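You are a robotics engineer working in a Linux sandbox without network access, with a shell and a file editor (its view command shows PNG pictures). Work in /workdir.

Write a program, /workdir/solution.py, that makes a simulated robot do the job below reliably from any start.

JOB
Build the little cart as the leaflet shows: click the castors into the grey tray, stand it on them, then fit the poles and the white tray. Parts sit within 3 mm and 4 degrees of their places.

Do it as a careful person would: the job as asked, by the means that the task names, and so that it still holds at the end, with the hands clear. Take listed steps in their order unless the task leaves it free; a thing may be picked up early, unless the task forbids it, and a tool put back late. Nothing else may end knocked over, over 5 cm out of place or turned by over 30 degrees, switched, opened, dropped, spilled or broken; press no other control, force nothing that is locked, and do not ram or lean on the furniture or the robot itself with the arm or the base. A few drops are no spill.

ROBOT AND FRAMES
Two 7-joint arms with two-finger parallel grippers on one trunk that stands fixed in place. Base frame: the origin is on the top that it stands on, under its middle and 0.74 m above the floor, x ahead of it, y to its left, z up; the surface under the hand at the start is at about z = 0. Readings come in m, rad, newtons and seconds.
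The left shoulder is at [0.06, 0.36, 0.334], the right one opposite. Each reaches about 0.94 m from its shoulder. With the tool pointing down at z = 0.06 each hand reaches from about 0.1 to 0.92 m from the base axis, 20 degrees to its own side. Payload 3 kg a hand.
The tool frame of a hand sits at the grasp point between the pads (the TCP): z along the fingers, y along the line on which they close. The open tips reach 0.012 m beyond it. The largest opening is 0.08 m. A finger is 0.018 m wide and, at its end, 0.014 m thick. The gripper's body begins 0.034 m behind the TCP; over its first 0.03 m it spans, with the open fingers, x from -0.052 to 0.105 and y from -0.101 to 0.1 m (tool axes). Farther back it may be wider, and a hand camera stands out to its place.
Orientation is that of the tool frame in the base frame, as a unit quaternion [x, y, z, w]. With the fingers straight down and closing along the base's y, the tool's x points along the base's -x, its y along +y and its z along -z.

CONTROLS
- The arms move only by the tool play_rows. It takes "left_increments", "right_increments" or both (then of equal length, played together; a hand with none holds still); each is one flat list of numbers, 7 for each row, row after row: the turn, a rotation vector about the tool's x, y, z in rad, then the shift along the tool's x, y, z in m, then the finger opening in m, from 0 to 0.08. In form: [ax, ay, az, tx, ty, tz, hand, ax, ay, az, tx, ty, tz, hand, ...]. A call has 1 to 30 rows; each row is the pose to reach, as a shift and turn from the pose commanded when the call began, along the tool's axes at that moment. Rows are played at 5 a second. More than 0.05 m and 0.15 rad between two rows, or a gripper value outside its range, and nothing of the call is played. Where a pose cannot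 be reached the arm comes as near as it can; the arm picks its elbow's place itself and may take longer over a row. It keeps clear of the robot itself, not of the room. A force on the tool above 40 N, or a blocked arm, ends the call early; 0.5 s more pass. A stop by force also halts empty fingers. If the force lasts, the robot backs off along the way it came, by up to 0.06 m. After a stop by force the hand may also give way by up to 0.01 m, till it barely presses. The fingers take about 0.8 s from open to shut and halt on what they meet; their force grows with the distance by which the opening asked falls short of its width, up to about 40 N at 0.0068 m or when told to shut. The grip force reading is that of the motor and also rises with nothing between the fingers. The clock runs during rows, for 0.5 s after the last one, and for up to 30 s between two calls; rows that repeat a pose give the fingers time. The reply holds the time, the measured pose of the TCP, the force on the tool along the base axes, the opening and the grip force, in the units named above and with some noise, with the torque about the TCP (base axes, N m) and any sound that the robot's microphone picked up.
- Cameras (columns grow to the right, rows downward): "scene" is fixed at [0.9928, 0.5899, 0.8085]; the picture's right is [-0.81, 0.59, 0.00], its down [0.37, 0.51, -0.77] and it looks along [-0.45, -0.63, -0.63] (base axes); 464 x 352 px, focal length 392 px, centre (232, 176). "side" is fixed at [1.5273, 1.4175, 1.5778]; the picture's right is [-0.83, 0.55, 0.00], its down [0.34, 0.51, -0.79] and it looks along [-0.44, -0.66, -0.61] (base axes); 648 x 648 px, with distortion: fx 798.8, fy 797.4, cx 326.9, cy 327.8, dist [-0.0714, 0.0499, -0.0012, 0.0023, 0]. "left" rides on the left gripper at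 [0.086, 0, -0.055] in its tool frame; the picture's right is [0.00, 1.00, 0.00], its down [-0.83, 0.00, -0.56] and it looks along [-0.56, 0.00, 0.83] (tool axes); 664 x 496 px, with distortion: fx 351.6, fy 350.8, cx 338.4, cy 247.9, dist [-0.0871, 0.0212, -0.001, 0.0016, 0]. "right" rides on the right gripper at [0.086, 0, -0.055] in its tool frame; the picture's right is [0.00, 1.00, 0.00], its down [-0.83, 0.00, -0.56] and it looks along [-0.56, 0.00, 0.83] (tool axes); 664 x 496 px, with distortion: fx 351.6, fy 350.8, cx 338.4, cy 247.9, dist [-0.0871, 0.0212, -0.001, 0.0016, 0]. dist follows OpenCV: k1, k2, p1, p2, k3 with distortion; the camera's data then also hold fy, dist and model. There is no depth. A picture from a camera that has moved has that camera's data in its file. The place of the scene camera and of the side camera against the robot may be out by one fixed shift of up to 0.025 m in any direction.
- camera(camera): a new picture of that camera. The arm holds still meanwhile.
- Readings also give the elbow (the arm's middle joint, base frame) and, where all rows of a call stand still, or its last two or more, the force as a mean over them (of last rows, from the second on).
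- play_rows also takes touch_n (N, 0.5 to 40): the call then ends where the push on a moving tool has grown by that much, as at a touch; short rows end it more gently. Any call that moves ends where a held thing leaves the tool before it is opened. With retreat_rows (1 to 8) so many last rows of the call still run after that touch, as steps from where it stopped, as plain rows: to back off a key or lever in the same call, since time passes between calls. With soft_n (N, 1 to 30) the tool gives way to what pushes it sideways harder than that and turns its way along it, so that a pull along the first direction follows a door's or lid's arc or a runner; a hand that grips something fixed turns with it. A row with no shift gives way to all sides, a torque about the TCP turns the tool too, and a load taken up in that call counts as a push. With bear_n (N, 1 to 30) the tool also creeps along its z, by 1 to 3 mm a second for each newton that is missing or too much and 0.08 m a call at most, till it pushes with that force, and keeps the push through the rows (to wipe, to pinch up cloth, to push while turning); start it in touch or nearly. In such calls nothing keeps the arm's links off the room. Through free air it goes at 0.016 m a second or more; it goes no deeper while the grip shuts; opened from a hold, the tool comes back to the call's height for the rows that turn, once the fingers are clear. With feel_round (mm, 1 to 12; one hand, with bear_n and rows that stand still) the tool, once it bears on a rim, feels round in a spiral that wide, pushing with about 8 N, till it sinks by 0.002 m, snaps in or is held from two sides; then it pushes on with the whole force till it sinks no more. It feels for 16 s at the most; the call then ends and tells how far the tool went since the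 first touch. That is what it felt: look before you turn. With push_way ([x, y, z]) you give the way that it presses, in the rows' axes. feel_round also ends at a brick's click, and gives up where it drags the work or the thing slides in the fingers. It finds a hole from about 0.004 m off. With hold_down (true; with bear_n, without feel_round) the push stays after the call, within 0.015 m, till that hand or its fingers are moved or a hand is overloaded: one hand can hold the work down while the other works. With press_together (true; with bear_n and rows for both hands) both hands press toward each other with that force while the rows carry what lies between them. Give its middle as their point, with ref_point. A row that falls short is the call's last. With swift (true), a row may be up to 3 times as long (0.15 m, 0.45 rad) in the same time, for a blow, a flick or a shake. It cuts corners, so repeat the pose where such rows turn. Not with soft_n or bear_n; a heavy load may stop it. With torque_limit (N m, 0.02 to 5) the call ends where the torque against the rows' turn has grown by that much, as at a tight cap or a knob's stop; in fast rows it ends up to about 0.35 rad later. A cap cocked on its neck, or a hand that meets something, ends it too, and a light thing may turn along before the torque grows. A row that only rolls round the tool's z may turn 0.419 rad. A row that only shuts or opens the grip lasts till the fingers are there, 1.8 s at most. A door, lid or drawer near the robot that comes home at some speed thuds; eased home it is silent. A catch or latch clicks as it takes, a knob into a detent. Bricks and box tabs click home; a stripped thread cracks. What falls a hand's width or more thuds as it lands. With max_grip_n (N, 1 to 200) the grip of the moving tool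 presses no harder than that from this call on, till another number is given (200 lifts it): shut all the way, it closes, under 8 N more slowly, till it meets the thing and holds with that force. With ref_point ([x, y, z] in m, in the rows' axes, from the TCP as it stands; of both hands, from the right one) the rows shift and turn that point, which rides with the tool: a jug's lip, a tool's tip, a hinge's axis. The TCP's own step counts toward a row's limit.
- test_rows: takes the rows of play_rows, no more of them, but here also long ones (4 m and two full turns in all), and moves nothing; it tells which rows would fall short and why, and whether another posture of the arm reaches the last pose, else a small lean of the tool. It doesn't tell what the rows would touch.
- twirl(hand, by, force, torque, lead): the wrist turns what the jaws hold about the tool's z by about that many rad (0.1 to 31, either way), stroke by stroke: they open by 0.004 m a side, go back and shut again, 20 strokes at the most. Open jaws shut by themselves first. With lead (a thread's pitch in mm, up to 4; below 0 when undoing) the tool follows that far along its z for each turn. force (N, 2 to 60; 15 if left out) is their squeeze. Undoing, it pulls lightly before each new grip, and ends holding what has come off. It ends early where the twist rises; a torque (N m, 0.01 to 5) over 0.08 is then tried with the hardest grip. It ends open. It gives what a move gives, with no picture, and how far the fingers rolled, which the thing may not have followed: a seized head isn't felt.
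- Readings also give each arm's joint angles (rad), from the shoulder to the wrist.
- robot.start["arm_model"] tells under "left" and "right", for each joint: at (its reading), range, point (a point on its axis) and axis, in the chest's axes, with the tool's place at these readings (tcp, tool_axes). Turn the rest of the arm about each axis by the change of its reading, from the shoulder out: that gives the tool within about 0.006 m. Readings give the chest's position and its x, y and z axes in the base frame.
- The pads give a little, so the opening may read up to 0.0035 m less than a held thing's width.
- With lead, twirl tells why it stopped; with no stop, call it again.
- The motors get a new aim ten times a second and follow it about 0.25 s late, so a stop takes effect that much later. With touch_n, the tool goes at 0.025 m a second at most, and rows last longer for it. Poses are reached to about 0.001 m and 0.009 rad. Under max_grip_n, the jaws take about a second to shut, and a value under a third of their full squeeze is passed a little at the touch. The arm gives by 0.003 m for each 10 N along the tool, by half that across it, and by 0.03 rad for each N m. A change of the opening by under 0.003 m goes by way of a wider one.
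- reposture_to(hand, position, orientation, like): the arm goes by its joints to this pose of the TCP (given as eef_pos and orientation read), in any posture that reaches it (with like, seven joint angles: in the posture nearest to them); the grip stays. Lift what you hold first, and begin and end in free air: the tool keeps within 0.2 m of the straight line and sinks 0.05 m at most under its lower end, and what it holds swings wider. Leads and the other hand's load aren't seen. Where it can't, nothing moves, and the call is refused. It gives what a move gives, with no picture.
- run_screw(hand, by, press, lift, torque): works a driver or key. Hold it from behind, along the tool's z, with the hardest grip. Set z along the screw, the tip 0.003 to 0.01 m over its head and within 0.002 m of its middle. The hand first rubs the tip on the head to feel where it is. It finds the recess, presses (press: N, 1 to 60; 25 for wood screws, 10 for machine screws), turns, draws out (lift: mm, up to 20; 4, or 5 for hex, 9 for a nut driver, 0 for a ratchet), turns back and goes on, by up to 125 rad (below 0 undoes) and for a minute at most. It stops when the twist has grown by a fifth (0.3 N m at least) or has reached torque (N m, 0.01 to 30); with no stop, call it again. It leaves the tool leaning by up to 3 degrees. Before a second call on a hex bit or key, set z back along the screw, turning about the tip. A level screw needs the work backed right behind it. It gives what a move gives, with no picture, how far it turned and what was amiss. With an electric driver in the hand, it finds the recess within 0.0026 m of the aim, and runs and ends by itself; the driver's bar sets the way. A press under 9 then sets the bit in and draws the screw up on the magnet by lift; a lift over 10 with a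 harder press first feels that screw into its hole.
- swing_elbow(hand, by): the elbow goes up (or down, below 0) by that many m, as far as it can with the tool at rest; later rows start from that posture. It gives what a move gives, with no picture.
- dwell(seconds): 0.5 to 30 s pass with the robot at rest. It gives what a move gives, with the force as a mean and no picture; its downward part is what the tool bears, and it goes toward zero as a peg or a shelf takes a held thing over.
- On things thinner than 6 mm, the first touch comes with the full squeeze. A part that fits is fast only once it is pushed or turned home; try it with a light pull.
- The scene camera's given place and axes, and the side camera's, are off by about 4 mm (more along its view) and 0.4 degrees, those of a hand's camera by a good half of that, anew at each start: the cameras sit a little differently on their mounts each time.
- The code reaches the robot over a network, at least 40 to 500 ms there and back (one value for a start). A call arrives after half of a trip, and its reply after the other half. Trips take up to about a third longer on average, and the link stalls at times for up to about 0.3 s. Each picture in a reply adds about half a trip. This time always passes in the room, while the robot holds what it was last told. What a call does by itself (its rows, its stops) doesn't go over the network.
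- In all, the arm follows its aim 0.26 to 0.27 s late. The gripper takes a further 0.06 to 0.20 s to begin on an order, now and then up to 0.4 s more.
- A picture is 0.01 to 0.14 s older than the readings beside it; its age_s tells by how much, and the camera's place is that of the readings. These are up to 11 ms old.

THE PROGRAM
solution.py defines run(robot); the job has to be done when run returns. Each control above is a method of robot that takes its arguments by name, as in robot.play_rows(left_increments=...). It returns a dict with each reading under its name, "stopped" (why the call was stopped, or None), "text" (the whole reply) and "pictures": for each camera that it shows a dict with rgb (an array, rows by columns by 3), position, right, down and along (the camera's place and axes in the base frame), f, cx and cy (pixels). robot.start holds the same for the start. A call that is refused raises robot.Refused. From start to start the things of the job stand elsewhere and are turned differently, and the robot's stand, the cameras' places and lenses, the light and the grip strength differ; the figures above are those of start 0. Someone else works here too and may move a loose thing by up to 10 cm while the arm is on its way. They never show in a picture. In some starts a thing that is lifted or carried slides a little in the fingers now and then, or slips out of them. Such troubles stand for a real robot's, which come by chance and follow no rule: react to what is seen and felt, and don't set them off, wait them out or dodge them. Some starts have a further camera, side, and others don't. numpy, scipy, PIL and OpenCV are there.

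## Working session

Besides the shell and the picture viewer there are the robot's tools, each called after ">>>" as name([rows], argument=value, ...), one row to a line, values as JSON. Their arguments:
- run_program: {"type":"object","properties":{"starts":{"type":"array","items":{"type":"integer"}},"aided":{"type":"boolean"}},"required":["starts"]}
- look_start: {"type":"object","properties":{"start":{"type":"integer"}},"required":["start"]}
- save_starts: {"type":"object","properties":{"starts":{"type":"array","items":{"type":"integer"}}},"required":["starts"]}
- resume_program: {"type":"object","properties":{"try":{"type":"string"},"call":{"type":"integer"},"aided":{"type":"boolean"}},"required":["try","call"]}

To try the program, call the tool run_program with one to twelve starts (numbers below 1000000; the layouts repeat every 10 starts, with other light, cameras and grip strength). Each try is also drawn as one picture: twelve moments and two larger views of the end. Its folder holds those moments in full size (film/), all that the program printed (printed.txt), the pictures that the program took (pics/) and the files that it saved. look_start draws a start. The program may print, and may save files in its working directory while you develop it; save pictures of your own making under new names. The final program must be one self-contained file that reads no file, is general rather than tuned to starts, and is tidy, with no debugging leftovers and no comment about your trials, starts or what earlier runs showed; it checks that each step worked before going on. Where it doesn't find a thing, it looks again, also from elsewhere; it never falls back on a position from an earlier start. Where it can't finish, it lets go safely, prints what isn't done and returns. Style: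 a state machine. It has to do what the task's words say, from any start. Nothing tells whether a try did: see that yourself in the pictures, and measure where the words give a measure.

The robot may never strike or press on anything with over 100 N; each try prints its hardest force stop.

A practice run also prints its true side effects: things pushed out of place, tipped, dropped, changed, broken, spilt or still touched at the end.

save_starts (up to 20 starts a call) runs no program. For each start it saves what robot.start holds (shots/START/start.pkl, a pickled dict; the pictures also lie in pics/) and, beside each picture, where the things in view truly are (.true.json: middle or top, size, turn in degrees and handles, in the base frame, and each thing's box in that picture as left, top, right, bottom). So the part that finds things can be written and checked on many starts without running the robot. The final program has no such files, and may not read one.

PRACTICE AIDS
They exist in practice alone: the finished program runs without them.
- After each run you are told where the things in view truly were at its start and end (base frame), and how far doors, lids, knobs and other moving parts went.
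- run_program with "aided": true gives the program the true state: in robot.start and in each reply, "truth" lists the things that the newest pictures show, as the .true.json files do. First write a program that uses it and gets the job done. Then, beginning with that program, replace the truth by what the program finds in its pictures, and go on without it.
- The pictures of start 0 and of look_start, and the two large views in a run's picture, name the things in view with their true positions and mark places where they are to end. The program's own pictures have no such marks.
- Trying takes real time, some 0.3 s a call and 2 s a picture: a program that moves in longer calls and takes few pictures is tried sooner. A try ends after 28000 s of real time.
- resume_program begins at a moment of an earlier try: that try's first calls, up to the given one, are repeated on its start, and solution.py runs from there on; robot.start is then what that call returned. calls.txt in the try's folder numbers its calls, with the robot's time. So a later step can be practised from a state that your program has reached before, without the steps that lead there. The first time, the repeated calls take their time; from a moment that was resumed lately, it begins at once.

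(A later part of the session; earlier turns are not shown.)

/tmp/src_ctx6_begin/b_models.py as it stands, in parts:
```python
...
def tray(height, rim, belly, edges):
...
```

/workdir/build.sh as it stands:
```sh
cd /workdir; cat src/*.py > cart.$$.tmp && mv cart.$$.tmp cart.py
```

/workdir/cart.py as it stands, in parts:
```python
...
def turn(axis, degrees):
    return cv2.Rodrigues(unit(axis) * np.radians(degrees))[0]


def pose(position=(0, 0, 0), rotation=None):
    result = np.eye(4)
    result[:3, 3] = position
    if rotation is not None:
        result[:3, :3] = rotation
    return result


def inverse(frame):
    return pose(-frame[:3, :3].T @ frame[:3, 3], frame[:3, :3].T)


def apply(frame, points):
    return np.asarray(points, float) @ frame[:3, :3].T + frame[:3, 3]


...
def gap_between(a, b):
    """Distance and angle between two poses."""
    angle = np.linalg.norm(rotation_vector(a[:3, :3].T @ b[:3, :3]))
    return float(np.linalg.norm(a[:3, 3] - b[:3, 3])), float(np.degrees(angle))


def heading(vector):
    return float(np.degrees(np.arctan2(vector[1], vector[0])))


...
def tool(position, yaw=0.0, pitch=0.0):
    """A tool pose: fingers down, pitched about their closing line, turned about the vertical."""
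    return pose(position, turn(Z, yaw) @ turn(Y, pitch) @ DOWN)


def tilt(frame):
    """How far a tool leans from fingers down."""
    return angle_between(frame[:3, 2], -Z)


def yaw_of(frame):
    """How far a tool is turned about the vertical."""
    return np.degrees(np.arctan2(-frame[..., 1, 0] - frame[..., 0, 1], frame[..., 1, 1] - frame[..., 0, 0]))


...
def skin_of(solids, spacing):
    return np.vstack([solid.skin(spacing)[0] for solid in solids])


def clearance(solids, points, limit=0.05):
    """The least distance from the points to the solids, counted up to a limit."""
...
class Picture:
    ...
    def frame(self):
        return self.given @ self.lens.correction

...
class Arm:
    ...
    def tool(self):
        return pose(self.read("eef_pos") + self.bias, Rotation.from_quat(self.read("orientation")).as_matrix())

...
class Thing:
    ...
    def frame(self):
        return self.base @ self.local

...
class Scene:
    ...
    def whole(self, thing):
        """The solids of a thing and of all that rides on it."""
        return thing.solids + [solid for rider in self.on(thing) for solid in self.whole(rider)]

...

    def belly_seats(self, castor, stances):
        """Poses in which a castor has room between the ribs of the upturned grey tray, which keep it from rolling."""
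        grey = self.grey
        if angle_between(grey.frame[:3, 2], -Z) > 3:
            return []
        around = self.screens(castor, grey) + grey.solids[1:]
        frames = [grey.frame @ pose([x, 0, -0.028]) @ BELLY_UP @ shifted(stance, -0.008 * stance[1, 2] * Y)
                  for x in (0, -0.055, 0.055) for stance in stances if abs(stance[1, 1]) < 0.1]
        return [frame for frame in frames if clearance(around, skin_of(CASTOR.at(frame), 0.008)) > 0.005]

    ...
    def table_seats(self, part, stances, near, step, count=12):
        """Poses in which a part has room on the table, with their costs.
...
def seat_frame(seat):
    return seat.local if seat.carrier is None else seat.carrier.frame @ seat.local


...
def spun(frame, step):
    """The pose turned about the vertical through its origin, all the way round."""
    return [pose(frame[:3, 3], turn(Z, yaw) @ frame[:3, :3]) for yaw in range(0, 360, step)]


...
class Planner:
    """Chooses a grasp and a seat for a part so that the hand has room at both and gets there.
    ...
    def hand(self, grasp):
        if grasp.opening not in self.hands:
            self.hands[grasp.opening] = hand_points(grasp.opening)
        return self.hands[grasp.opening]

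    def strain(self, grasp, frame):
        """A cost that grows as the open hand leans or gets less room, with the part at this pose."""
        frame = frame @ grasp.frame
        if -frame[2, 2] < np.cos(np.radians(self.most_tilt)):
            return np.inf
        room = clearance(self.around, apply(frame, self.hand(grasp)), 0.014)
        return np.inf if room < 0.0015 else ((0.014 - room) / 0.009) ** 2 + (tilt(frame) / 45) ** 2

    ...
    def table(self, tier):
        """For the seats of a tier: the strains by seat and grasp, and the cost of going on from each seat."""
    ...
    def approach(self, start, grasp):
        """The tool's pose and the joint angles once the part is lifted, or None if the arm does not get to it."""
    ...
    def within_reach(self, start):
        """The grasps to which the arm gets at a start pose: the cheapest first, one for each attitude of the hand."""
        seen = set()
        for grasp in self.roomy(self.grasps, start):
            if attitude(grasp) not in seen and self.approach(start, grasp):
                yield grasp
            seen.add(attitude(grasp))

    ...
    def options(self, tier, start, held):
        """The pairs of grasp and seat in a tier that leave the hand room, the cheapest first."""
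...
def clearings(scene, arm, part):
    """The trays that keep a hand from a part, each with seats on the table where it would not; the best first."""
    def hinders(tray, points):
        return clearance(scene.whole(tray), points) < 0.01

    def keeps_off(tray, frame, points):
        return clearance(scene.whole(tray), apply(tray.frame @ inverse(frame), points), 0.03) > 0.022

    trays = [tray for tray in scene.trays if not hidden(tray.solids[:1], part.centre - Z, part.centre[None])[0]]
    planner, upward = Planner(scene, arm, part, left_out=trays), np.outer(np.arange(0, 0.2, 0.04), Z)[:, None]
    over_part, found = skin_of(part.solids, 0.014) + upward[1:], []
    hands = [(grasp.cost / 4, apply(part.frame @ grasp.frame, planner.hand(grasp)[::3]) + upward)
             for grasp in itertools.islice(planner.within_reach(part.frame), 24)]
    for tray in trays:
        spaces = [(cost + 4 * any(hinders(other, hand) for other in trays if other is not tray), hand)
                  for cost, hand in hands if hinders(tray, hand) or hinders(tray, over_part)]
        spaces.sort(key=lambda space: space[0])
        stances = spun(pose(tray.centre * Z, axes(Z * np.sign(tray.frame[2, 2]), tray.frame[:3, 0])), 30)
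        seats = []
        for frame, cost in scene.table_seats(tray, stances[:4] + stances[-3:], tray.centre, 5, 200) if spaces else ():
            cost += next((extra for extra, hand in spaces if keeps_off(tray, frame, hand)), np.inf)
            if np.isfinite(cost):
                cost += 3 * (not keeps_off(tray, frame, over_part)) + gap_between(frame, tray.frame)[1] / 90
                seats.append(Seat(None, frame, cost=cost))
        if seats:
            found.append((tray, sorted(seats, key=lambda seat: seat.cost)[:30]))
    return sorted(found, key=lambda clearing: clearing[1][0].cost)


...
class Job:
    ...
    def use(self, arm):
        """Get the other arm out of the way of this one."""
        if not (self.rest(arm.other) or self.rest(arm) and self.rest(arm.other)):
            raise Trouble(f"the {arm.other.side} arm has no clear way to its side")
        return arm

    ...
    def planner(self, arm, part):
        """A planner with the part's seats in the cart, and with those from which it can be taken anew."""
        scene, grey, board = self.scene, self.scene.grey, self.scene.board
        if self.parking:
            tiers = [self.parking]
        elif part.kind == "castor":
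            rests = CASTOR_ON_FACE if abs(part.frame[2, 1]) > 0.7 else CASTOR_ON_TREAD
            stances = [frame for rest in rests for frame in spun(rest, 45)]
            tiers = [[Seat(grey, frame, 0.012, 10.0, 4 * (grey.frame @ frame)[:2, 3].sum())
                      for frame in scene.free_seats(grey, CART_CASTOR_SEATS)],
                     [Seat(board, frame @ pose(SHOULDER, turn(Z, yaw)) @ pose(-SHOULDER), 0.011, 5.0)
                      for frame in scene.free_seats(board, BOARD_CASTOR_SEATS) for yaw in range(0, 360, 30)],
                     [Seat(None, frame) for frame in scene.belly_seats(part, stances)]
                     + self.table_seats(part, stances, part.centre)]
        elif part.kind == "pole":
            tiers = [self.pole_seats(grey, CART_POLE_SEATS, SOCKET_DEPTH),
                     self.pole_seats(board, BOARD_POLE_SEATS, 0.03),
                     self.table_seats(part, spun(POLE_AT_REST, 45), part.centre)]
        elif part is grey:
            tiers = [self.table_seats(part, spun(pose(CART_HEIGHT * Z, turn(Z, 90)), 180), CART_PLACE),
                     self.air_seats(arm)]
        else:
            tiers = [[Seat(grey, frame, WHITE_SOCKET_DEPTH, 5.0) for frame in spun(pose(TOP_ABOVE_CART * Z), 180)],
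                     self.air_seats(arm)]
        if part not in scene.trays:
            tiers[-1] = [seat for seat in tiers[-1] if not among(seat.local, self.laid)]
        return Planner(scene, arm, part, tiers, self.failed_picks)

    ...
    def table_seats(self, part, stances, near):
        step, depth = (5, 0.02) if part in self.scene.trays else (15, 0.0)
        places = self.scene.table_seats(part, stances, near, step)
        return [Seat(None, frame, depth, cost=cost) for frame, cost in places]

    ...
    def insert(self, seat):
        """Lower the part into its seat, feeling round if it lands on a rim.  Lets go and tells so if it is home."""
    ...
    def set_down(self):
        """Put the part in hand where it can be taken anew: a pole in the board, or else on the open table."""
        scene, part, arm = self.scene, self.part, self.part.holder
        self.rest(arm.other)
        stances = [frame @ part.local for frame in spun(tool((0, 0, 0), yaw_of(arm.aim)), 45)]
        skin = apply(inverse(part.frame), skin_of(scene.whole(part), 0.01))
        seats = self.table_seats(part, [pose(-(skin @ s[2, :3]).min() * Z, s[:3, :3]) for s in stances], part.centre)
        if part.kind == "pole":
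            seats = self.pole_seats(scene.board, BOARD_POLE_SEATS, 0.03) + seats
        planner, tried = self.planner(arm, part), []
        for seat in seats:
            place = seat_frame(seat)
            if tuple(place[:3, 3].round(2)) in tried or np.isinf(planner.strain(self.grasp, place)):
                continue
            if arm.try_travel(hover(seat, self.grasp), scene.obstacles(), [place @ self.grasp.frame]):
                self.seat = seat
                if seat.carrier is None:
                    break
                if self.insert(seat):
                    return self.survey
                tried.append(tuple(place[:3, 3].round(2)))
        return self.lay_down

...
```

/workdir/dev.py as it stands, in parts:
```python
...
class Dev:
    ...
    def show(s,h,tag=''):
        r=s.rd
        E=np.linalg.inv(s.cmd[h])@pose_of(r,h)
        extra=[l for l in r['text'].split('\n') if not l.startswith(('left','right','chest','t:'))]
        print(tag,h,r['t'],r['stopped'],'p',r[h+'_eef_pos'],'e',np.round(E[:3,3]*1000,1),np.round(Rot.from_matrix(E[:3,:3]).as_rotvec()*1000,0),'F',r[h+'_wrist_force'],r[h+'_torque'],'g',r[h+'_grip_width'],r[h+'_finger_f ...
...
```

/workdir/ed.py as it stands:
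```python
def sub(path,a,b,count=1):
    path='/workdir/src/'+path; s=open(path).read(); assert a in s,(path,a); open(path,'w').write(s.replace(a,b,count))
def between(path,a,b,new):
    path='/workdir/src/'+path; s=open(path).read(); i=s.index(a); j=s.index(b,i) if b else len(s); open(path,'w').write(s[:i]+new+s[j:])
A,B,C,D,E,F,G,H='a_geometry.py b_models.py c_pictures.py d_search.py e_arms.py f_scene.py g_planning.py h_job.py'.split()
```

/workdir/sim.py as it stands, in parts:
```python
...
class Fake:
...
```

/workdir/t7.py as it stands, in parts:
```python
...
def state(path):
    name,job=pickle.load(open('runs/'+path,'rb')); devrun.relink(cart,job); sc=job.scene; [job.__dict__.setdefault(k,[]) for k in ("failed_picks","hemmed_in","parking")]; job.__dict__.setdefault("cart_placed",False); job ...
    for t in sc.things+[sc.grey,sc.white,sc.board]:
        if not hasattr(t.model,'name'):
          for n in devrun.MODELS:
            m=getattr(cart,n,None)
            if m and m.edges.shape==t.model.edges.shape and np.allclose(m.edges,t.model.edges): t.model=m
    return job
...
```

```bash
cd /workdir && cat > t81.py <<'E'
from sim import *
job=state('042_start86/state172.pkl'); f=Fake(job); part=job.hemmed_in[0]; sc=job.scene; arm=job.use(job.right)
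pl=Planner(sc,arm,part,left_out=sc.trays)
G=list(pl.within_reach(part.frame)); print(len(G))
for x in (0.5,0.52,0.54,0.58):
    sc.grey.put(pose([x,-0.09,0.0005],sc.grey.frame[:3,:3]),None); real=job.planner(arm,part)
    print('x',x)
    for g in G[:30]:
        T=part.frame@g.frame; hand=apply(T,pl.hand(g)[::3])+np.outer(np.arange(0,0.2,0.04),Z)[:,None]
        print('  tilt',round(tilt(T)),'yaw',round(yaw_of(T)),g.cost,g.rough,'clear',round(clearance(sc.whole(sc.grey),hand,0.05),3),'strain',round(real.strain(g,part.frame),1),bool(real.approach(part.frame,g)), any(g is h for h in real.grasps))
E
python t81.py
```

```text
26
x 0.5
  tilt 17 yaw 161 5.0 True clear -0.0 strain inf True False
  tilt 31 yaw 160 5.0 True clear -0.002 strain inf False False
  tilt 31 yaw -20 5.0 True clear -0.005 strain inf True False
  tilt 18 yaw 163 5.0 True clear 0.01 strain 1.0 True True
  tilt 46 yaw -21 5.0 True clear -0.011 strain inf False False
  tilt 17 yaw -19 5.0 True clear 0.005 strain 1.4 True True
  tilt 32 yaw 164 5.0 True clear 0.005 strain 1.5 True True
  tilt 32 yaw -16 5.0 True clear 0.003 strain 2.1 True True
  tilt 15 yaw 156 8.0 True clear 0.008 strain 0.6 True True
  tilt 29 yaw 68 6 True clear -0.014 strain inf False False
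  tilt 16 yaw 167 8.0 True clear -0.001 strain inf True False
  tilt 29 yaw 151 8.0 True clear -0.004 strain inf True False
  tilt 29 yaw -29 8.0 True clear -0.004 strain inf True False
  tilt 17 yaw 165 8.0 True clear -0.009 strain inf True False
  tilt 31 yaw 169 8.0 True clear -0.008 strain inf False False
  tilt 31 yaw -11 8.0 True clear -0.015 strain inf True False
  tilt 54 yaw 62 6 True clear -0.016 strain inf False False
  tilt 29 yaw -8 8.0 True clear -0.008 strain inf True False
  tilt 29 yaw 172 8.0 True clear -0.007 strain inf False False
  tilt 45 yaw -7 8.0 True clear -0.013 strain inf False False
  tilt 17 yaw -15 8.0 True clear 0.004 strain 1.5 True True
  tilt 32 yaw -25 8.0 True clear 0.003 strain inf True False
  tilt 32 yaw 155 8.0 True clear 0.0 strain inf True False
  tilt 19 yaw 158 8.0 True clear 0.019 strain 1.6 True True
  tilt 15 yaw -24 8.0 True clear 0.007 strain 1.8 True True
  tilt 59 yaw -3 8.0 True clear -0.012 strain inf False False
x 0.52
  tilt 17 yaw 161 5.0 True clear 0.002 strain 2.1 True True
  tilt 31 yaw 160 5.0 True clear 0.003 strain 1.3 False True
  tilt 31 yaw -20 5.0 True clear 0.004 strain 1.7 True True
  tilt 18 yaw 163 5.0 True clear 0.012 strain 1.0 True True
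  tilt 46 yaw -21 5.0 True clear -0.011 strain inf True False
  tilt 17 yaw -19 5.0 True clear 0.024 strain 1.4 True True
  tilt 32 yaw 164 5.0 True clear 0.009 strain 1.4 True True
  tilt 32 yaw -16 5.0 True clear 0.012 strain 2.0 True True
  tilt 15 yaw 156 8.0 True clear 0.01 strain 0.3 True True
  tilt 29 yaw 68 6 True clear -0.013 strain inf False False
  tilt 16 yaw 167 8.0 True clear 0.001 strain inf True False
  tilt 29 yaw 151 8.0 True clear 0.011 strain 0.8 True True
  tilt 29 yaw -29 8.0 True clear 0.009 strain 0.8 True True
  tilt 17 yaw 165 8.0 True clear -0.007 strain inf True False
  tilt 31 yaw 169 8.0 True clear -0.011 strain inf False False
  tilt 31 yaw -11 8.0 True clear 0.004 strain 1.8 True True
  tilt 54 yaw 62 6 True clear -0.017 strain inf False False
  tilt 29 yaw -8 8.0 True clear 0.009 strain 1.1 True True
  tilt 29 yaw 172 8.0 True clear -0.009 strain inf False False
  tilt 45 yaw -7 8.0 True clear -0.014 strain inf True False
  tilt 17 yaw -15 8.0 True clear 0.023 strain 1.3 True True
  tilt 32 yaw -25 8.0 True clear 0.014 strain 1.6 True True
  tilt 32 yaw 155 8.0 True clear 0.015 strain 1.6 True True
  tilt 19 yaw 158 8.0 True clear 0.023 strain 1.6 True True
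  tilt 15 yaw -24 8.0 True clear 0.027 strain 1.8 True True
  tilt 59 yaw -3 8.0 True clear -0.014 strain inf False False
x 0.54
  tilt 17 yaw 161 5.0 True clear 0.007 strain 0.7 True True
  tilt 31 yaw 160 5.0 True clear 0.009 strain 0.8 True True
  tilt 31 yaw -20 5.0 True clear 0.024 strain 0.8 True True
  tilt 18 yaw 163 5.0 True clear 0.018 strain 1.0 True True
  tilt 46 yaw -21 5.0 True clear -0.001 strain inf True False
  tilt 17 yaw -19 5.0 True clear 0.043 strain 1.4 True True
  tilt 32 yaw 164 5.0 True clear 0.012 strain 1.4 True True
  tilt 32 yaw -16 5.0 True clear 0.029 strain 2.0 True True
  tilt 15 yaw 156 8.0 True clear 0.018 strain 0.2 True True
  tilt 29 yaw 68 6 True clear -0.016 strain inf False False
  tilt 16 yaw 167 8.0 True clear 0.006 strain 1.0 True True
  tilt 29 yaw 151 8.0 True clear 0.019 strain 0.7 True True
  tilt 29 yaw -29 8.0 True clear 0.024 strain 0.7 True True
  tilt 17 yaw 165 8.0 True clear -0.001 strain inf True False
  tilt 31 yaw 169 8.0 True clear -0.008 strain inf False False
  tilt 31 yaw -11 8.0 True clear 0.024 strain 0.9 True True
  tilt 54 yaw 62 6 True clear -0.018 strain inf False False
  tilt 29 yaw -8 8.0 True clear 0.029 strain 1.1 True True
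  tilt 29 yaw 172 8.0 True clear -0.005 strain inf False False
  tilt 45 yaw -7 8.0 True clear -0.001 strain inf True False
  tilt 17 yaw -15 8.0 True clear 0.042 strain 1.3 True True
  tilt 32 yaw -25 8.0 True clear 0.03 strain 1.6 True True
  tilt 32 yaw 155 8.0 True clear 0.029 strain 1.6 True True
  tilt 19 yaw 158 8.0 True clear 0.03 strain 1.6 True True
  tilt 15 yaw -24 8.0 True clear 0.045 strain 1.8 True True
  tilt 59 yaw -3 8.0 True clear -0.007 strain inf False False
x 0.58
  tilt 17 yaw 161 5.0 True clear 0.033 strain 0.4 True True
  tilt 31 yaw 160 5.0 True clear 0.028 strain 0.8 True True
  tilt 31 yaw -20 5.0 True clear 0.05 strain 0.8 True True
  tilt 18 yaw 163 5.0 True clear 0.04 strain 1.0 True True
  tilt 46 yaw -21 5.0 True clear 0.025 strain 1.4 True True
  tilt 17 yaw -19 5.0 True clear 0.05 strain 1.4 True True
  tilt 32 yaw 164 5.0 True clear 0.031 strain 1.4 True True
  tilt 32 yaw -16 5.0 True clear 0.05 strain 2.0 True True
  tilt 15 yaw 156 8.0 True clear 0.041 strain 0.2 True True
  tilt 29 yaw 68 6 True clear 0.017 strain 2.3 True True
  tilt 16 yaw 167 8.0 True clear 0.033 strain 0.6 True True
  tilt 29 yaw 151 8.0 True clear 0.045 strain 0.7 True True
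  tilt 29 yaw -29 8.0 True clear 0.05 strain 0.7 True True
  tilt 17 yaw 165 8.0 True clear 0.029 strain 0.7 True True
  tilt 31 yaw 169 8.0 True clear 0.021 strain 0.9 True True
  tilt 31 yaw -11 8.0 True clear 0.05 strain 0.9 True True
  tilt 54 yaw 62 6 True clear 0.01 strain 3.0 True True
  tilt 29 yaw -8 8.0 True clear 0.05 strain 1.1 True True
  tilt 29 yaw 172 8.0 True clear 0.023 strain 1.1 True True
  tilt 45 yaw -7 8.0 True clear 0.025 strain 1.1 True True
  tilt 17 yaw -15 8.0 True clear 0.05 strain 1.3 True True
  tilt 32 yaw -25 8.0 True clear 0.05 strain 1.6 True True
  tilt 32 yaw 155 8.0 True clear 0.05 strain 1.6 True True
  tilt 19 yaw 158 8.0 True clear 0.05 strain 1.6 True True
  tilt 15 yaw -24 8.0 True clear 0.05 strain 1.8 True True
  tilt 59 yaw -3 8.0 True clear -0.009 strain inf True False
```

```bash
cd /workdir && cp -r src /tmp/src_ctx15_a && cat > /tmp/e.py <<'E'
import sys; sys.path.insert(0,'/workdir')
from ed import *
sub(H,'''            stances = [frame for rest in rests for frame in spun(rest, 45)]
''','''            if part in self.hemmed_in:
                rests = rests + [scene.stance(part, turn(Z, 90 - heading(part.frame[:3, 1])) @ part.frame[:3, :3])]
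            stances = [frame for rest in rests for frame in spun(rest, 45)]
''')
sub(H,'''        stances = [frame @ part.local for frame in spun(tool((0, 0, 0), yaw_of(arm.aim)), 45)]
        skin = apply(inverse(part.frame), skin_of(scene.whole(part), 0.01))
        seats = self.table_seats(part, [pose(-(skin @ s[2, :3]).min() * Z, s[:3, :3]) for s in stances], part.centre)
''','''        hands = spun(tool((0, 0, 0), yaw_of(arm.aim)), 45)
        seats = self.table_seats(part, [scene.stance(part, (hand @ part.local)[:3, :3]) for hand in hands], part.centre)
''')
sub(F,'''    def belly_seats(self''','''    def stance(self, part, rotation):
        """The pose over the origin in which a part that is turned so touches the table."""
        skin = apply(inverse(part.frame), skin_of(self.whole(part), 0.01))
        return pose(-(skin @ rotation[2]).min() * Z, rotation)

    def belly_seats(self''')
sub(G,'''            cost += next((extra for extra, hand in spaces if keeps_off(tray, frame, hand)), np.inf)
            if np.isfinite(cost):
                cost += 3 * (not keeps_off(tray, frame, over_part)) + gap_between(frame, tray.frame)[1] / 90
''','''            freed = [extra for extra, hand in spaces if keeps_off(tray, frame, hand)]
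            if freed:
                cost += min(freed) + 3 * (1 - len(freed) / len(spaces))
                cost += 3 * (not keeps_off(tray, frame, over_part)) + gap_between(frame, tray.frame)[1] / 90
''')
sub(G,'''        spaces.sort(key=lambda space: space[0])
''','')
E
python /tmp/e.py; sh build.sh; python t80.py 042_start86:172 042_start85 033_start12 033_start14; grep -n "hemmed_in" src/*.py
```

```text
042_start86 172 castor [ 0.3137 -0.218   0.0199] time 4.2
   grey tray [ 0.5    -0.0941  0.0005] -> [ 0.52   -0.09    0.0005] turn 30 cost 1.8 30
right castor [ 0.3137 -0.218   0.0199] [-0.2531 -0.7709  0.5845] time 0.4 8.0 [1, 48, 306] 279
   tilts 54 36 yaws 62 -145 (np.float64(0.058), np.float64(0.043894000373796656), 6) seat None [ 0.5425 -0.1405  0.051 ] [ 0.6127  0.3529 -0.7071]
042_start85 281 pole [ 0.5559 -0.2531  0.0086] time 1.6
   grey tray [ 0.4808 -0.0701  0.0897] -> [0.42   0.01   0.0897] turn 0 cost 1.4 30
right pole [ 0.5559 -0.2531  0.0086] [-0.8353 -0.5498  0.0007] time 0.1 0.3 [24, 96, 100] 79
   tilts 30 60 yaws 33 90 (0.03, 0.016, 2.0) seat grey tray [0.4986 0.1326 0.1557] [-0.  0. -1.]
src/h_job.py:26:        self.failed_picks, self.laid, self.hemmed_in, self.parking = [], [], [], []
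src/h_job.py:169:            if part in self.hemmed_in:
src/h_job.py:263:            self.hemmed_in = []
src/h_job.py:265:        first_time, self.hemmed_in, self.failed_picks = not self.hemmed_in, parts, []
src/h_job.py:272:        parts, self.hemmed_in = self.hemmed_in, []Traceback (most recent call last):
  File "/workdir/t80.py", line 7, in <module>
    job=state(f'{run}/state{c}.pkl'); job.__dict__.setdefault('laid',[]); f=Fake(job); part=job.hemmed_in[0]; t=time.time()
                                                                                            ~~~~~~~~~~~~~^^^
IndexError: list index out of range
```

```bash
cd /workdir && cat > /tmp/e.py <<'E'
import sys; sys.path.insert(0,'/workdir')
from ed import *
sub(H,'if part in self.hemmed_in:','if self.hemmed_in and part.carrier is None:')
E
python /tmp/e.py; sh build.sh; cat > t81.py <<'E'
from sim import *
for c in (172,214,253):
    job=state(f'042_start86/state{c}.pkl'); f=Fake(job); part=job.hemmed_in[0]; sc=job.scene; arm=job.use(job.right)
    show(job,arm,part)
E
python t81.py; grep "== make_room" -B6 -A6 runs/033_start12/trace.txt | cut -c1-200 | head -40
```

```text
right castor [ 0.3137 -0.218   0.0199] [-0.2531 -0.7709  0.5845] time 0.4 6.1 [1, 48, 306] 256
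right castor [ 0.3143 -0.2178  0.0199] [-0.2713 -0.7913  0.5479] time 0.4 6.5 [1, 48, 306] 258
right castor [ 0.3143 -0.2176  0.0201] [-0.2594 -0.7739  0.5777] time 0.4 6.5 [1, 48, 306] 269
    fit white tray pic58 [0.95] moved 0.4 0.0 -> [566.39 242.95  40.86] yaw 4.07 z [ 0.0012 -0.0005  1.    ]
    things boa@-[ 510. -404.    1.] gre@-[482. -70.  90.] whi@-[566. 243.  41.] cas@gr cas@gr cas@gr cas@gr pol@gr pol@gr pol@gr
== seek_pole call 224 pic 59 t 578 real 824 cpu 138
pole guess [ 0.4753 -0.0938  0.0727] [ 0.3436 -0.9391 -0.0053] 3.6358478427209864
pole fit [ 0.4744 -0.092   0.0715] [ 0.3423 -0.9396  0.0014] 0.6217626871499056
== fetch_pole call 236 pic 65 t 609 real 867 cpu 149
== make_room call 238 pic 65 t 633 real 912 cpu 174
make_room: there is no way to make room at a pole
== recover call 238 pic 65 t 633 real 914 cpu 176
== survey call 238 pic 65 t 633 real 914 cpu 176
    fit board pic68 [0.96] moved 0.2 0.0 -> [ 509.7  -403.52    0.96] yaw 0.05 z [0.0011 0.0003 1.    ]
    fit grey tray pic68 [0.84] moved 0.2 0.0 -> [481.77 -69.88  89.64] yaw -90.25 z [-0.0001 -0.001   1.    ]
    fit white tray pic68 [0.94] moved 0.5 0.0 -> [566.48 243.    41.31] yaw 4.07 z [ 0.0012 -0.0008  1.    ]
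--
    fit white tray pic76 [0.97] moved 0.2 0.0 -> [566.49 243.05  41.52] yaw 4.08 z [ 0.0012 -0.0007  1.    ]
    things boa@-[ 510. -403.    1.] gre@-[481. -70.  90.] whi@-[566. 243.  42.] cas@gr cas@gr cas@gr cas@gr pol@gr pol@gr pol@gr
== seek_pole call 266 pic 77 t 716 real 1005 cpu 193
pole guess [ 0.4771 -0.0986  0.0723] [-0.3386  0.9409  0.0082] 3.6275920090120244
pole fit [ 0.474  -0.0904  0.0716] [-0.3439  0.939  -0.0059] 0.6098353539291809
== fetch_pole call 278 pic 83 t 746 real 1045 cpu 205
== make_room call 280 pic 83 t 767 real 1077 cpu 224
make_room: there is no way to make room at a pole
== recover call 280 pic 83 t 767 real 1078 cpu 225
== survey call 280 pic 83 t 767 real 1078 cpu 225
    fit board pic86 [1.0] moved 0.4 0.0 -> [ 509.71 -403.49    1.21] yaw 0.05 z [0.0013 0.0009 1.    ]
    fit grey tray pic86 [0.84] moved 0.4 0.0 -> [481.71 -69.66  89.68] yaw -90.24 z [-0.0002 -0.0009  1.    ]
    fit white tray pic86 [0.88] moved 0.4 0.0 -> [566.74 243.28  41.34] yaw 4.09 z [ 0.0012 -0.0006  1.    ]
--
    fit white tray pic96 [0.95] moved 0.5 0.0 -> [566.45 242.98  41.01] yaw 4.08 z [ 0.0014 -0.001   1.    ]
    things boa@-[ 510. -404.    1.] gre@-[481. -70.  90.] whi@-[566. 243.  41.] cas@gr cas@gr cas@gr cas@gr pol@gr pol@gr pol@gr
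== seek_pole call 312 pic 97 t 855 real 1179 cpu 244
pole guess [ 0.4759 -0.0952  0.0722] [-0.3403  0.9403  0.0033] 3.651409351575659
pole fit [ 0.4739 -0.0902  0.0714] [-0.3429  0.9394 -0.005 ] 0.6175173524135079
== fetch_pole call 324 pic 103 t 886 real 1221 cpu 254
== make_room call 326 pic 103 t 908 real 1257 cpu 276
make_room: there is no way to make room at a pole
== recover call 326 pic 103 t 908 real 1258 cpu 277
== survey call 326 pic 103 t 908 real 1258 cpu 277
    fit board pic106 [0.97] moved 0.4 0.0 -> [ 509.42 -403.39    0.99] yaw 0.06 z [0.0013 0.0012 1.    ]
    fit grey tray pic106 [0.83] moved 0.3 0.0 -> [481.73 -69.65  89.52] yaw -90.25 z [-0.0001 -0.0008  1.    ]
```

```bash
cd /workdir && cat > t81.py <<'E'
from sim import *
job=state(f'042_start86/state253.pkl'); f=Fake(job); part=job.hemmed_in[0]; sc=job.scene; arm=job.use(job.right)
c0=Planner.carry; ch=Planner.choose; depth=[0]
def carry(self,l,j,g,s,m=True):
    r=c0(self,l,j,g,s,m); b=seat_frame(s)@g.frame
    print('  '*depth[0],'carry',round(tilt(l)),round(yaw_of(l)),'->',round(tilt(b)),round(yaw_of(b)),seat_frame(s)[:3,3],seat_frame(s)[:3,2],bool(r), r and len(r.stops)); return r
def choose(self,*a,**k):
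    depth[0]+=1; r=ch(self,*a,**k); depth[0]-=1; print('  '*depth[0],'choose',bool(r)); return r
Planner.carry=carry; Planner.choose=choose
pl=job.planner(arm,part); print([len(pl.options(t,part.frame,None)) for t in range(3)])
show(job,arm,part)
E
python t81.py | head -70
```

```text
[0, 0, 0]
 choose False
right castor [ 0.3143 -0.2176  0.0201] [-0.2594 -0.7739  0.5777] time 0.4 6.6 [1, 48, 306] 269
```

```bash
cd /workdir && cp /tmp/src_ctx15_a/h_job.py /tmp/src_ctx15_a/f_scene.py src/ && sh build.sh && python t80.py 042_start86:172:214:253:295 042_start85; ls t*.py | xargs grep -l "clearings\|make_room"
```

```text
042_start86 172 castor [ 0.3137 -0.218   0.0199] time 4.3
   grey tray [ 0.5    -0.0941  0.0005] -> [ 0.52   -0.09    0.0005] turn 30 cost 1.8 30
right castor [ 0.3137 -0.218   0.0199] [-0.2531 -0.7709  0.5845] time 0.3 5.7 [1, 48, 204] 279
   tilts 54 36 yaws 62 -145 (np.float64(0.058), np.float64(0.043894000373796656), 6) seat None [ 0.5425 -0.1405  0.051 ] [ 0.6127  0.3529 -0.7071]
042_start86 214 castor [ 0.3143 -0.2178  0.0199] time 4.4
   grey tray [ 0.5035 -0.0928  0.0008] -> [ 0.52   -0.09    0.0008] turn 30 cost 1.8 30
right castor [ 0.3143 -0.2178  0.0199] [-0.2713 -0.7913  0.5479] time 0.4 6.1 [1, 48, 204] 280
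   tilts 51 36 yaws 62 -145 (np.float64(0.058), np.float64(0.043894000373796656), 6) seat None [ 0.488  -0.0449  0.0513] [ 0.6153  0.3484 -0.7071]
042_start86 253 castor [ 0.3143 -0.2176  0.0201] time 3.4
   grey tray [ 0.5203 -0.0899  0.0008] -> [ 0.54   -0.07    0.0008] turn 30 cost 1.8 30
right castor [ 0.3143 -0.2176  0.0201] [-0.2594 -0.7739  0.5777] time 0.4 6.4 [1, 48, 204] 280
   tilts 53 36 yaws 62 -145 (np.float64(0.058), np.float64(0.043894000373796656), 6) seat None [ 0.5621 -0.1207  0.0513] [ 0.6161  0.347  -0.7071]
042_start86 295 castor [ 0.3139 -0.2179  0.0198] time 3.0
   grey tray [ 0.5412 -0.09    0.0005] -> [ 0.54   -0.07    0.0005] turn 30 cost 2.0 30
right castor [ 0.3139 -0.2179  0.0198] [-0.2543 -0.7728  0.5815] time 0.3 5.9 [1, 48, 204] 276
   tilts 54 36 yaws 62 -145 (np.float64(0.058), np.float64(0.043894000373796656), 6) seat None [ 0.5081 -0.0248  0.051 ] [ 0.6163  0.3466 -0.7071]
042_start85 281 pole [ 0.5559 -0.2531  0.0086] time 1.7
   grey tray [ 0.4808 -0.0701  0.0897] -> [0.42   0.01   0.0897] turn 0 cost 1.4 30
right pole [ 0.5559 -0.2531  0.0086] [-0.8353 -0.5498  0.0007] time 0.1 0.3 [24, 96, 100] 79
   tilts 30 60 yaws 33 90 (0.03, 0.016, 2.0) seat grey tray [0.4986 0.1326 0.1557] [-0.  0. -1.]
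t52.py
t53.py
t80.py
```

```bash
cd /workdir && cat src/a_geometry.py src/b_models.py
```

```text
"""Build the little cart: castors into the grey tray, turn it over, poles, white tray.

The parts are found by fitting models of them to the pictures of the hand cameras.  Moves
are planned against those models, and a state machine checks each step before the next.
Lengths are in metres and angles in degrees, unless a name or a docstring says otherwise.
"""
import copy
import heapq
import itertools
from collections import namedtuple
from functools import cached_property

import cv2
import numpy as np
from scipy.spatial.transform import Rotation


class Trouble(Exception):
    """A step did not go as planned."""


# ---------------------------------------------------------------------------- geometry

X, Y, Z = np.eye(3)
MM = 0.001
DOWN = np.diag([-1.0, 1.0, -1.0])


def unit(v):
    return np.asarray(v, float) / (np.linalg.norm(v, axis=-1, keepdims=True) + 1e-12)


def turn(axis, degrees):
    return cv2.Rodrigues(unit(axis) * np.radians(degrees))[0]


def pose(position=(0, 0, 0), rotation=None):
    result = np.eye(4)
    result[:3, 3] = position
    if rotation is not None:
        result[:3, :3] = rotation
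    return result


def inverse(frame):
    return pose(-frame[:3, :3].T @ frame[:3, 3], frame[:3, :3].T)


def apply(frame, points):
    return np.asarray(points, float) @ frame[:3, :3].T + frame[:3, 3]


def shifted(frame, shift):
    return pose(frame[:3, 3] + shift, frame[:3, :3])


def twist(values):
    """The pose given by a shift and a rotation vector (rad)."""
    return pose(values[:3], cv2.Rodrigues(np.array(values[3:6], float))[0])


def rotation_vector(rotation):
    return cv2.Rodrigues(np.ascontiguousarray(rotation))[0].ravel()


def angle_between(a, b):
    return float(np.degrees(np.arccos(np.clip(unit(a) @ unit(b), -1, 1))))


def gap_between(a, b):
    """Distance and angle between two poses."""
    angle = np.linalg.norm(rotation_vector(a[:3, :3].T @ b[:3, :3]))
    return float(np.linalg.norm(a[:3, 3] - b[:3, 3])), float(np.degrees(angle))


def heading(vector):
    return float(np.degrees(np.arctan2(vector[1], vector[0])))


def wrapped(degrees, period=360.0):
    return (degrees + period / 2) % period - period / 2


def axes(z, x_hint=None):
    """The rotation whose z is given and whose x lies nearest to the hint."""
    z = unit(z)
    if x_hint is None:
        x_hint = X if abs(z[0]) < 0.9 else Y
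    y = unit(np.cross(z, x_hint))
    return np.column_stack([np.cross(y, z), y, z])


def tool(position, yaw=0.0, pitch=0.0):
    """A tool pose: fingers down, pitched about their closing line, turned about the vertical."""
    return pose(position, turn(Z, yaw) @ turn(Y, pitch) @ DOWN)


def tilt(frame):
    """How far a tool leans from fingers down."""
    return angle_between(frame[:3, 2], -Z)


def yaw_of(frame):
    """How far a tool is turned about the vertical."""
    return np.degrees(np.arctan2(-frame[..., 1, 0] - frame[..., 0, 1], frame[..., 1, 1] - frame[..., 0, 0]))


def glide(start, end, step, swing, extra_turn=0.0):
    """The poses along a straight move, at most a step and a swing (degrees) apart."""
    lean, end_lean = (rotation_vector(turn(Z, -yaw_of(frame)) @ frame[:3, :3] @ DOWN) for frame in (start, end))
    yaw, spin = yaw_of(start), wrapped(yaw_of(end) - yaw_of(start)) + extra_turn
    way = end[:3, 3] - start[:3, 3]
    angle = np.hypot(spin, np.degrees(np.linalg.norm(end_lean - lean)))
    count = int(np.ceil(max(np.linalg.norm(way) / step, angle / swing, 1)))
    return [pose(start[:3, 3] + share * way,
                 turn(Z, yaw + share * spin) @ cv2.Rodrigues(lean + share * (end_lean - lean))[0] @ DOWN)
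            for share in np.arange(1, count + 1) / count]


class Solid:
    """A box, or a rod along its own z, for lines of sight and for clearances."""

    def __init__(self, frame, half, is_rod=False):
        self.frame, self.half, self.is_rod = frame, np.array(half, float), is_rod

    def moved(self, frame):
        return Solid(frame @ self.frame, self.half, self.is_rod)

    @cached_property
    def bounds(self):
        reach = np.abs(self.frame[:3, :3]) @ self.half
        return np.array([self.frame[:3, 3] - reach, self.frame[:3, 3] + reach])

    def distance(self, points):
        local = np.abs((points - self.frame[:3, 3]) @ self.frame[:3, :3])
        if self.is_rod:
            over = np.stack([np.hypot(local[..., 0], local[..., 1]), local[..., 2]], -1) - self.half[1:]
        else:
            over = local - self.half
        return np.linalg.norm(np.maximum(over, 0), axis=-1) + np.minimum(over.max(-1), 0)

    def hides(self, eye, points, grown=0.0):
        """Which of the points lie behind this solid, seen from the eye."""
        half = np.maximum(self.half + grown, 1e-5)
        start = (eye - self.frame[:3, 3]) @ self.frame[:3, :3]
        ray = (points - eye) @ self.frame[:3, :3] + 1e-12
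        a, b = (-half - start) / ray, (half - start) / ray
        enter, leave = np.minimum(a, b), np.maximum(a, b)
        if not self.is_rod:
            enter, leave = enter.max(-1), leave.min(-1)
            return (enter < leave) & (enter < 1) & (leave > 0)
        square = (ray[..., :2] ** 2).sum(-1)
        middle = -(ray[..., :2] * start[..., :2]).sum(-1) / square
        spread = middle ** 2 - ((start[..., :2] ** 2).sum(-1) - half[0] ** 2) / square
        root = np.sqrt(np.maximum(spread, 0))
        enter, leave = np.maximum(enter[..., 2], middle - root), np.minimum(leave[..., 2], middle + root)
        return (spread > 0) & (enter < leave) & (enter < 1) & (leave > 0)

    def skin(self, spacing):
        """Points that cover the surface, and their outward normals."""
        def spread(half):
            return np.linspace(-half, half, int(np.ceil(2 * half / spacing)) + 1)

        points, normals = [], []
        if self.is_rod:
            radius, half = self.half[1:]
            for r, heights, on_end in [(radius, spread(half), False)] + [
                    (r, (-half, half), True) for r in np.arange(radius - spacing / 2, 0, -spacing)]:
                around = np.linspace(0, 2 * np.pi, max(4, int(2 * np.pi * r / spacing)), endpoint=False)
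                for a, z in itertools.product(around, heights):
                    points.append([r * np.cos(a), r * np.sin(a), z])
                    normals.append(Z * np.sign(z) if on_end else [np.cos(a), np.sin(a), 0])
        else:
            for k, side in itertools.product(range(3), (-1, 1)):
                ranges = [[side * h] if i == k else spread(h) for i, h in enumerate(self.half)]
                face = list(itertools.product(*ranges))
                points += face
                normals += [side * np.eye(3)[k]] * len(face)
        return apply(self.frame, points), np.array(normals) @ self.frame[:3, :3].T


def box(xs, ys, zs):
    """A box from its ranges in mm."""
    ranges = np.array([xs, ys, zs], float) * MM
    return Solid(pose(ranges.mean(1)), np.abs(ranges[:, 1] - ranges[:, 0]) / 2)


def rod(a, b, radius):
    """A rod from its ends and radius in mm."""
    a, b = np.array(a, float) * MM, np.array(b, float) * MM
    return Solid(pose((a + b) / 2, axes(b - a)), [radius * MM, radius * MM, np.linalg.norm(b - a) / 2], True)


def hidden(solids, eye, points, grown=0.0):
    """Which of the points lie behind one of the solids, seen from the eye."""
    result, sights = np.zeros(len(points), bool), unit(points - eye)
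    for solid in solids:
        centre = solid.frame[:3, 3] - eye
        beside = centre @ centre - np.linalg.norm(solid.half + abs(grown)) ** 2
        near = np.flatnonzero(sights @ centre > (np.sqrt(beside) if beside > 0 else -np.inf))
        if len(near):
            result[near] |= solid.hides(eye, points[near], grown)
    return result


def skin_of(solids, spacing):
    return np.vstack([solid.skin(spacing)[0] for solid in solids])


def clearance(solids, points, limit=0.05):
    """The least distance from the points to the solids, counted up to a limit."""
    points = points.reshape(-1, 3)
    columns = np.ascontiguousarray(points.T)
    bounds = np.array([solid.bounds for solid in solids])
    gaps = np.maximum(bounds[:, 0] - columns.max(1), columns.min(1) - bounds[:, 1]).max(1)
    for k in np.argsort(gaps):
        reach = max(limit, 0)
        if gaps[k] > reach:
            break
        near = ((columns > bounds[k, 0, :, None] - reach) & (columns < bounds[k, 1, :, None] + reach)).all(0)
        if near.any():
            limit = min(limit, solids[k].distance(points[near]).min())
    return limit


# ------------------------------------------------------------------------------ models
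# An edge is a set of rows: point, tangent, outward direction, and whether the outward side
# is the brighter (1), the darker (-1) or either (0).  Shapes are written in mm.

def ring(centre, axis, radius, shade=0, arc=(0, 360), spacing=2.0, x_hint=None):
    count = max(3, int(np.radians(arc[1] - arc[0]) * radius / spacing))
    a = np.radians(arc[0] + (np.arange(count) + 0.5) / count * (arc[1] - arc[0]))
    frame = axes(axis, x_hint)
    outward = np.column_stack([np.cos(a), np.sin(a), 0 * a]) @ frame.T
    points = (np.array(centre) + radius * outward) * MM
    return np.column_stack([points, np.cross(frame[:, 2], outward), outward, np.full(count, shade)])


def line(a, b, outward, shade=0, spacing=6.0):
    a, b = np.array(a, float), np.array(b, float)
    count = max(2, int(np.linalg.norm(b - a) / spacing))
    points = (a + ((np.arange(count) + 0.5) / count)[:, None] * (b - a)) * MM
    return np.column_stack([points, np.tile(np.r_[unit(b - a), unit(outward), shade], (count, 1))])


def outline(xs, ys, z, corner=0.0, shade=0, spacing=6.0):
    """A level rectangle with rounded corners."""
    edges = []
    for x, side in zip(xs, (-X, X)):
        edges.append(line((x, ys[0] + corner, z), (x, ys[1] - corner, z), side, shade, spacing))
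    for y, side in zip(ys, (-Y, Y)):
        edges.append(line((xs[0] + corner, y, z), (xs[1] - corner, y, z), side, shade, spacing))
    if corner:
        for (i, j), start in zip(((1, 1), (0, 1), (0, 0), (1, 0)), range(0, 360, 90)):
            centre = (xs[i] + corner * (1 - 2 * i), ys[j] + corner * (1 - 2 * j), z)
            edges.append(ring(centre, Z, corner, shade, (start, start + 90), spacing / 2))
    return np.vstack(edges)


class Model:
    """The solids of a thing, its fixed edges, and the rods whose flanks show as edges.

    A flank is (rod, shade, lowest z, highest z).  The screens are what hides an edge.
    """

    def __init__(self, solids, edges, flanks=(), spacing=2.0, screens=None):
        self.solids, self.edges, self.flanks, self.spacing = solids, np.vstack(edges), flanks, spacing
        self.screens = solids if screens is None else screens

    def at(self, frame):
        return [solid.moved(frame) for solid in self.solids]

    def edges_toward(self, eye):
        return self.edges

    def seen_from(self, eye):
        """The edges that show from a point given in the model's own frame."""
        edges = [self.edges_toward(eye)]
        for solid, shade, lowest, highest in self.flanks:
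            centre, axis, (radius, half) = solid.frame[:3, 3], solid.frame[:3, 2], solid.half[1:]
            toward = (eye - centre) - ((eye - centre) @ axis) * axis
            cosine = radius / (np.linalg.norm(toward) + 1e-9)
            for side in (-1, 1) if cosine < 0.9 else ():
                outward = cosine * unit(toward) + side * np.sqrt(1 - cosine ** 2) * np.cross(axis, unit(toward))
                ends = [(centre + radius * outward + end * half * axis) / MM for end in (-1, 1)]
                flank = line(*ends, outward, shade, self.spacing)
                edges.append(flank[(flank[:, 2] > lowest * MM) & (flank[:, 2] < highest * MM)])
        edges = np.vstack(edges)
        return edges[~hidden(self.screens, eye, edges[:, :3], -0.3 * MM)]


# A tray: origin between the tops of its corner posts, z out of the open side, x along it.
CORNERS = [(-123, -78), (123, -78), (123, 78), (-123, 78)]
POSTS = np.array([(x, y, 0) for x, y in CORNERS]) * MM
RIB_Y = 0.040
WALL_Y = 0.093
SOCKET_DEPTH = 0.024
WHITE_SOCKET_DEPTH = 0.020


class Tray(Model):
    """A tray, which shows other edges on its open side than on its belly."""

    def __init__(self, height, rim, belly, inside, holes):
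        shell = [box((-134, 134), (-89, 89), (belly, belly + 3))]
        for side in (-1, 1):
            shell += [box((-125, 125), (91.5 * side, 94.5 * side), (belly, rim)),
                      box((136.5 * side, 139.5 * side), (-80, 80), (belly, rim)),
                      box((-100, 100), (38 * side, 42 * side), (1.2 - height, belly))]
        posts = [rod((x, y, -height), (x, y, 0), 12) for x, y in CORNERS]
        cores = [rod((x, y, 2.5 - height), (x, y, -2.5), 12) for x, y in CORNERS]
        walls = [outline((-139.5, 139.5), (-94.5, 94.5), z, 15.7) for z in (rim, belly)]
        flanks = [(post, 0, -height, belly - 1) for post in posts]
        super().__init__(shell + posts, inside + walls, flanks, 2.5, shell + cores)
        ribs = [outline((-99.6, 99.6), (y - 1.9, y + 1.9), 1.2 - height, 0, -1) for y in (-40, 40)]
        self.underside = np.vstack([ring((x, y, -height), Z, 12, -1) for x, y in CORNERS] + holes + ribs + walls)
        self.hull = box((-139.5, 139.5), (-94.5, 94.5), (belly, rim))
        self.height, self.rim = height * MM, rim * MM

    def edges_toward(self, eye):
        return self.edges if eye[2] > self.hull.frame[2, 3] else self.underside


GREY_TRAY = Tray(42, -6.1, -28,
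                 [ring((x, y, 0), Z, radius, shade) for x, y in CORNERS for radius, shade in ((12, -1), (8.65, 1))]
                 + [outline((-136.7, 136.7), (-91.7, 91.7), -6, 13, 1)],
                 [ring((x, y, -40.6), Z, 4.2, 1, spacing=1.0) for x, y in CORNERS])
WHITE_TRAY = Tray(41, -0.5, -21.5,
                  [ring((x, y, 0), Z, 11.8, -1) for x, y in CORNERS]
                  + [outline((-136.4, 136.4), (-91.4, 91.4), -0.5, 13, 1)],
                  [ring((x, y, -41), Z, 8.65, 1) for x, y in CORNERS])

# The parts board: origin under its middle, x from the poles' block to the castors' block.
BOARD_BLOCKS = [((-155, 155), (-95, 95), 8.4), ((15, 135), (-70, 70), 24.8), ((-140, -20), (-70, 70), 39)]
BOARD_HOLES = [(x, y) for x in (115, 35) for y in (40, -40)]
BOARD = Model([box(xs, ys, (0, z)) for xs, ys, z in BOARD_BLOCKS],
              [outline(xs, ys, z) for xs, ys, z in BOARD_BLOCKS]
              + [ring((x, y, 24.8), Z, 4.65, 1, spacing=1.5) for x, y in BOARD_HOLES])
BOARD_POLE_HOLES = [(x, y) for x in (-45, -115) for y in (40, -40)]
BOARD_HOLE_MOUTHS = [rod((x, y, 38), (x, y, 40), 9) for x, y in BOARD_POLE_HOLES]

# A castor: origin in the middle of the axle, z along the stem, x toward the stem's side.
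WHEEL_RADIUS = 0.0205
WHEEL_WIDTH = 0.036
SHOULDER = np.array([0.010, 0.0, 0.0265])
HOOD = rod((0, -16.9, 0), (0, 16.9, 0), 22.4)
HOOD_LIP = -5.0
NECK = rod((10, 0, 10), (10, 0, 26.5), 10.3)
STEM = rod((10, 0, 26.5), (10, 0, 38.5), 3.9)
TAB = box((-29.2, -16), (-3.5, 3.5), (12, 15.8))


def castor():
    edges = [ring((10, 0, 26.4), Z, 9.8, spacing=1.5), ring((10, 0, 38.2), Z, 3.5, spacing=0.7)]
    edges += [line((-29.2, -3.5, z), (-29.2, 3.5, z), -X, 0, 1.5) for z in (12, 15.8)]
    flanks = [(rod((0, -4.1, 0), (0, 4.1, 0), 19.8), 0, -30, HOOD_LIP), (HOOD, 0, HOOD_LIP, 30),
              (NECK, 0, 17, 25.5), (STEM, 0, 26.5, 37.5)]
    for side in (-1, 1):
        hub = ring((0, 4.1 * side, 0), Y, 19.8, -1, (16, 164), 1.5, X)
        hub[:, 6:9] = side * Y
        edges += [hub, ring((0, 17.55 * side, 0), Y, 20.05, 1, (16, 164), 1.5, X),
                  ring((0, 17.7 * side, 0), Y, 20, 1, (167, 373), 2, X),
                  ring((0, 16.9 * side, 0), Y, 22.4, 0, (167, 373), 2, X)]
        edges += [line((x * side, -16.9, z), (x * side, 16.9, z), -Z, 0, 2) for x, z in ((21.83, -5.04), (20.36, -4.7))]
        edges += [line((-29.2, 3.5 * side, z), (-19, 3.5 * side, z), side * Y, 0, 1.5) for z in (12, 15.8)]
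        flanks.append((rod((0, 4.1 * side, 0), (0, 16.5 * side, 0), 20.5), 1, -30, HOOD_LIP))
    screens = [rod((0, -17.5, 0), (0, 17.5, 0), 19.6), rod((10, 0, 10), (10, 0, 26), 9.7),
               rod((10, 0, 26), (10, 0, 38), 3.6), TAB]
    screens += [rod((x, -16.8, z), (x, 16.8, z), 17.5) for x, z in ((-3.7, 2.8), (0, 4.6), (3.7, 2.8))]
    return Model([rod((0, -18, 1), (0, 18, 1), 21.5), NECK, STEM], edges, flanks, 1.5, screens)


def castor_paint():
    """Rows of point, normal and paint on a castor: 0 is dark, 1 light, 2 either of them, 3 red."""
    def painted(solid, paint, spacing, keep):
        points, normals = solid.skin(spacing * MM)
        rows = np.column_stack([points, normals, np.full(len(points), paint)])
        return rows[keep(points, np.abs(normals[:, 1]) > 0.9)]

    def tread(points, on_end):
        return ~on_end & (points[:, 2] < (HOOD_LIP - 1) * MM)

    def outside(points, _):
        return HOOD.distance(points) > 0

    return np.vstack([
        painted(rod((0, -15.6, 0), (0, -6.8, 0), 20), 0, 4.5, tread),
        painted(rod((0, 6.8, 0), (0, 15.6, 0), 20), 0, 4.5, tread),
        painted(rod((0, -2, 0), (0, 2, 0), 19.5), 1, 4.5, tread),
        painted(rod((0, -17.5, 0), (0, 17.5, 0), 19.5), 0, 4.5, lambda _, on_end: on_end),
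        painted(rod((0, -15, 0), (0, 15, 0), 22), 1, 4.5, lambda p, on_end: ~on_end & (p[:, 2] > (HOOD_LIP + 1) * MM)),
        painted(rod((10, 0, 10), (10, 0, 25.5), 9), 2, 4.5, outside),
        painted(rod((10, 0, 28), (10, 0, 37), 3), 2, 3.0, outside),
        painted(box((-28.5, -20), (-2.4, 2.4), (13, 15)), 3, 2.5, outside)])


CASTOR = castor()
CASTOR_PAINT = castor_paint()

# A pole: origin in its middle, z along it.
POLE_LENGTH = 0.180
POLE_RADIUS = 0.008
POLE_SPINE = np.outer(np.linspace(-1, 1, 24), Z) * (POLE_LENGTH / 2 - POLE_RADIUS)
POLE = Model([rod((0, 0, -90), (0, 0, 90), 8)],
             [ring((0, 0, z * end), Z, radius, spacing=1.0) for z, radius in ((87.5, 8), (90, 6.3)) for end in (-1, 1)],
             [(rod((0, 0, -87), (0, 0, 87), 8), 0, -90, 90)], 4.0,
             [rod((0, 0, -87.5), (0, 0, 87.5), 8), rod((0, 0, -90), (0, 0, 90), 6.3)])

# Where the parts sit on the board and in the grey tray, in the frames of these.
BOARD_CASTOR_SEATS = [pose(np.array([x, y, 25]) * MM, turn(X, 180)) @ pose(-SHOULDER) for x, y in BOARD_HOLES]
BOARD_POLE_SEATS = [pose(np.array([x, y, 99]) * MM) for x, y in BOARD_POLE_HOLES]
CART_CASTOR_SEATS = [pose([x * MM, y * MM, -GREY_TRAY.height], turn(Z, 90)) @ pose(-SHOULDER) for x, y in CORNERS]
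CART_POLE_SEATS = [pose([x * MM, y * MM, POLE_LENGTH / 2 - SOCKET_DEPTH]) for x, y in CORNERS]


def finger_solids(opening):
    """The two fingers in the tool's frame."""
    inner = opening / 2 / MM
    solids = []
    for side in (-1, 1):
        solids.append(box((-9, 9), (side * inner, side * (inner + 14)), (-8, 12)))
        shank = pose(np.array([0, side * (inner + 16), -19]) * MM, turn(X, 26 * side))
        solids.append(Solid(shank, np.array([10.5, 4.5, 15]) * MM))
        solids.append(box((-11, 11), (side * (inner + 11), side * (inner + 27)), (-36, -24)))
    return solids


CAMERA_AT = np.array([0.086, 0.0, -0.055])
CAMERA_LOOKS = unit([-0.56, 0.0, 0.83])
HAND_SOLIDS = [box((-21, 21), (-101, 101), (-70, -34)), box((-29, 29), (-101, 101), (-108, -70)),
               box((-53, -21), (-19, 19), (-79, -41)), rod((25, 0, -95), (88, 0, -70), 6),
               Solid(pose(np.array([93, 0, -65]) * MM, turn(Y, -34)), np.array([13, 17, 13]) * MM),
               box((-38, 38), (-94, 0), (-150, -110)), box((-6, 6), (0, 104), (-130, -108)),
               rod((0, 0, -108), (0, 0, -295), 47)]
```

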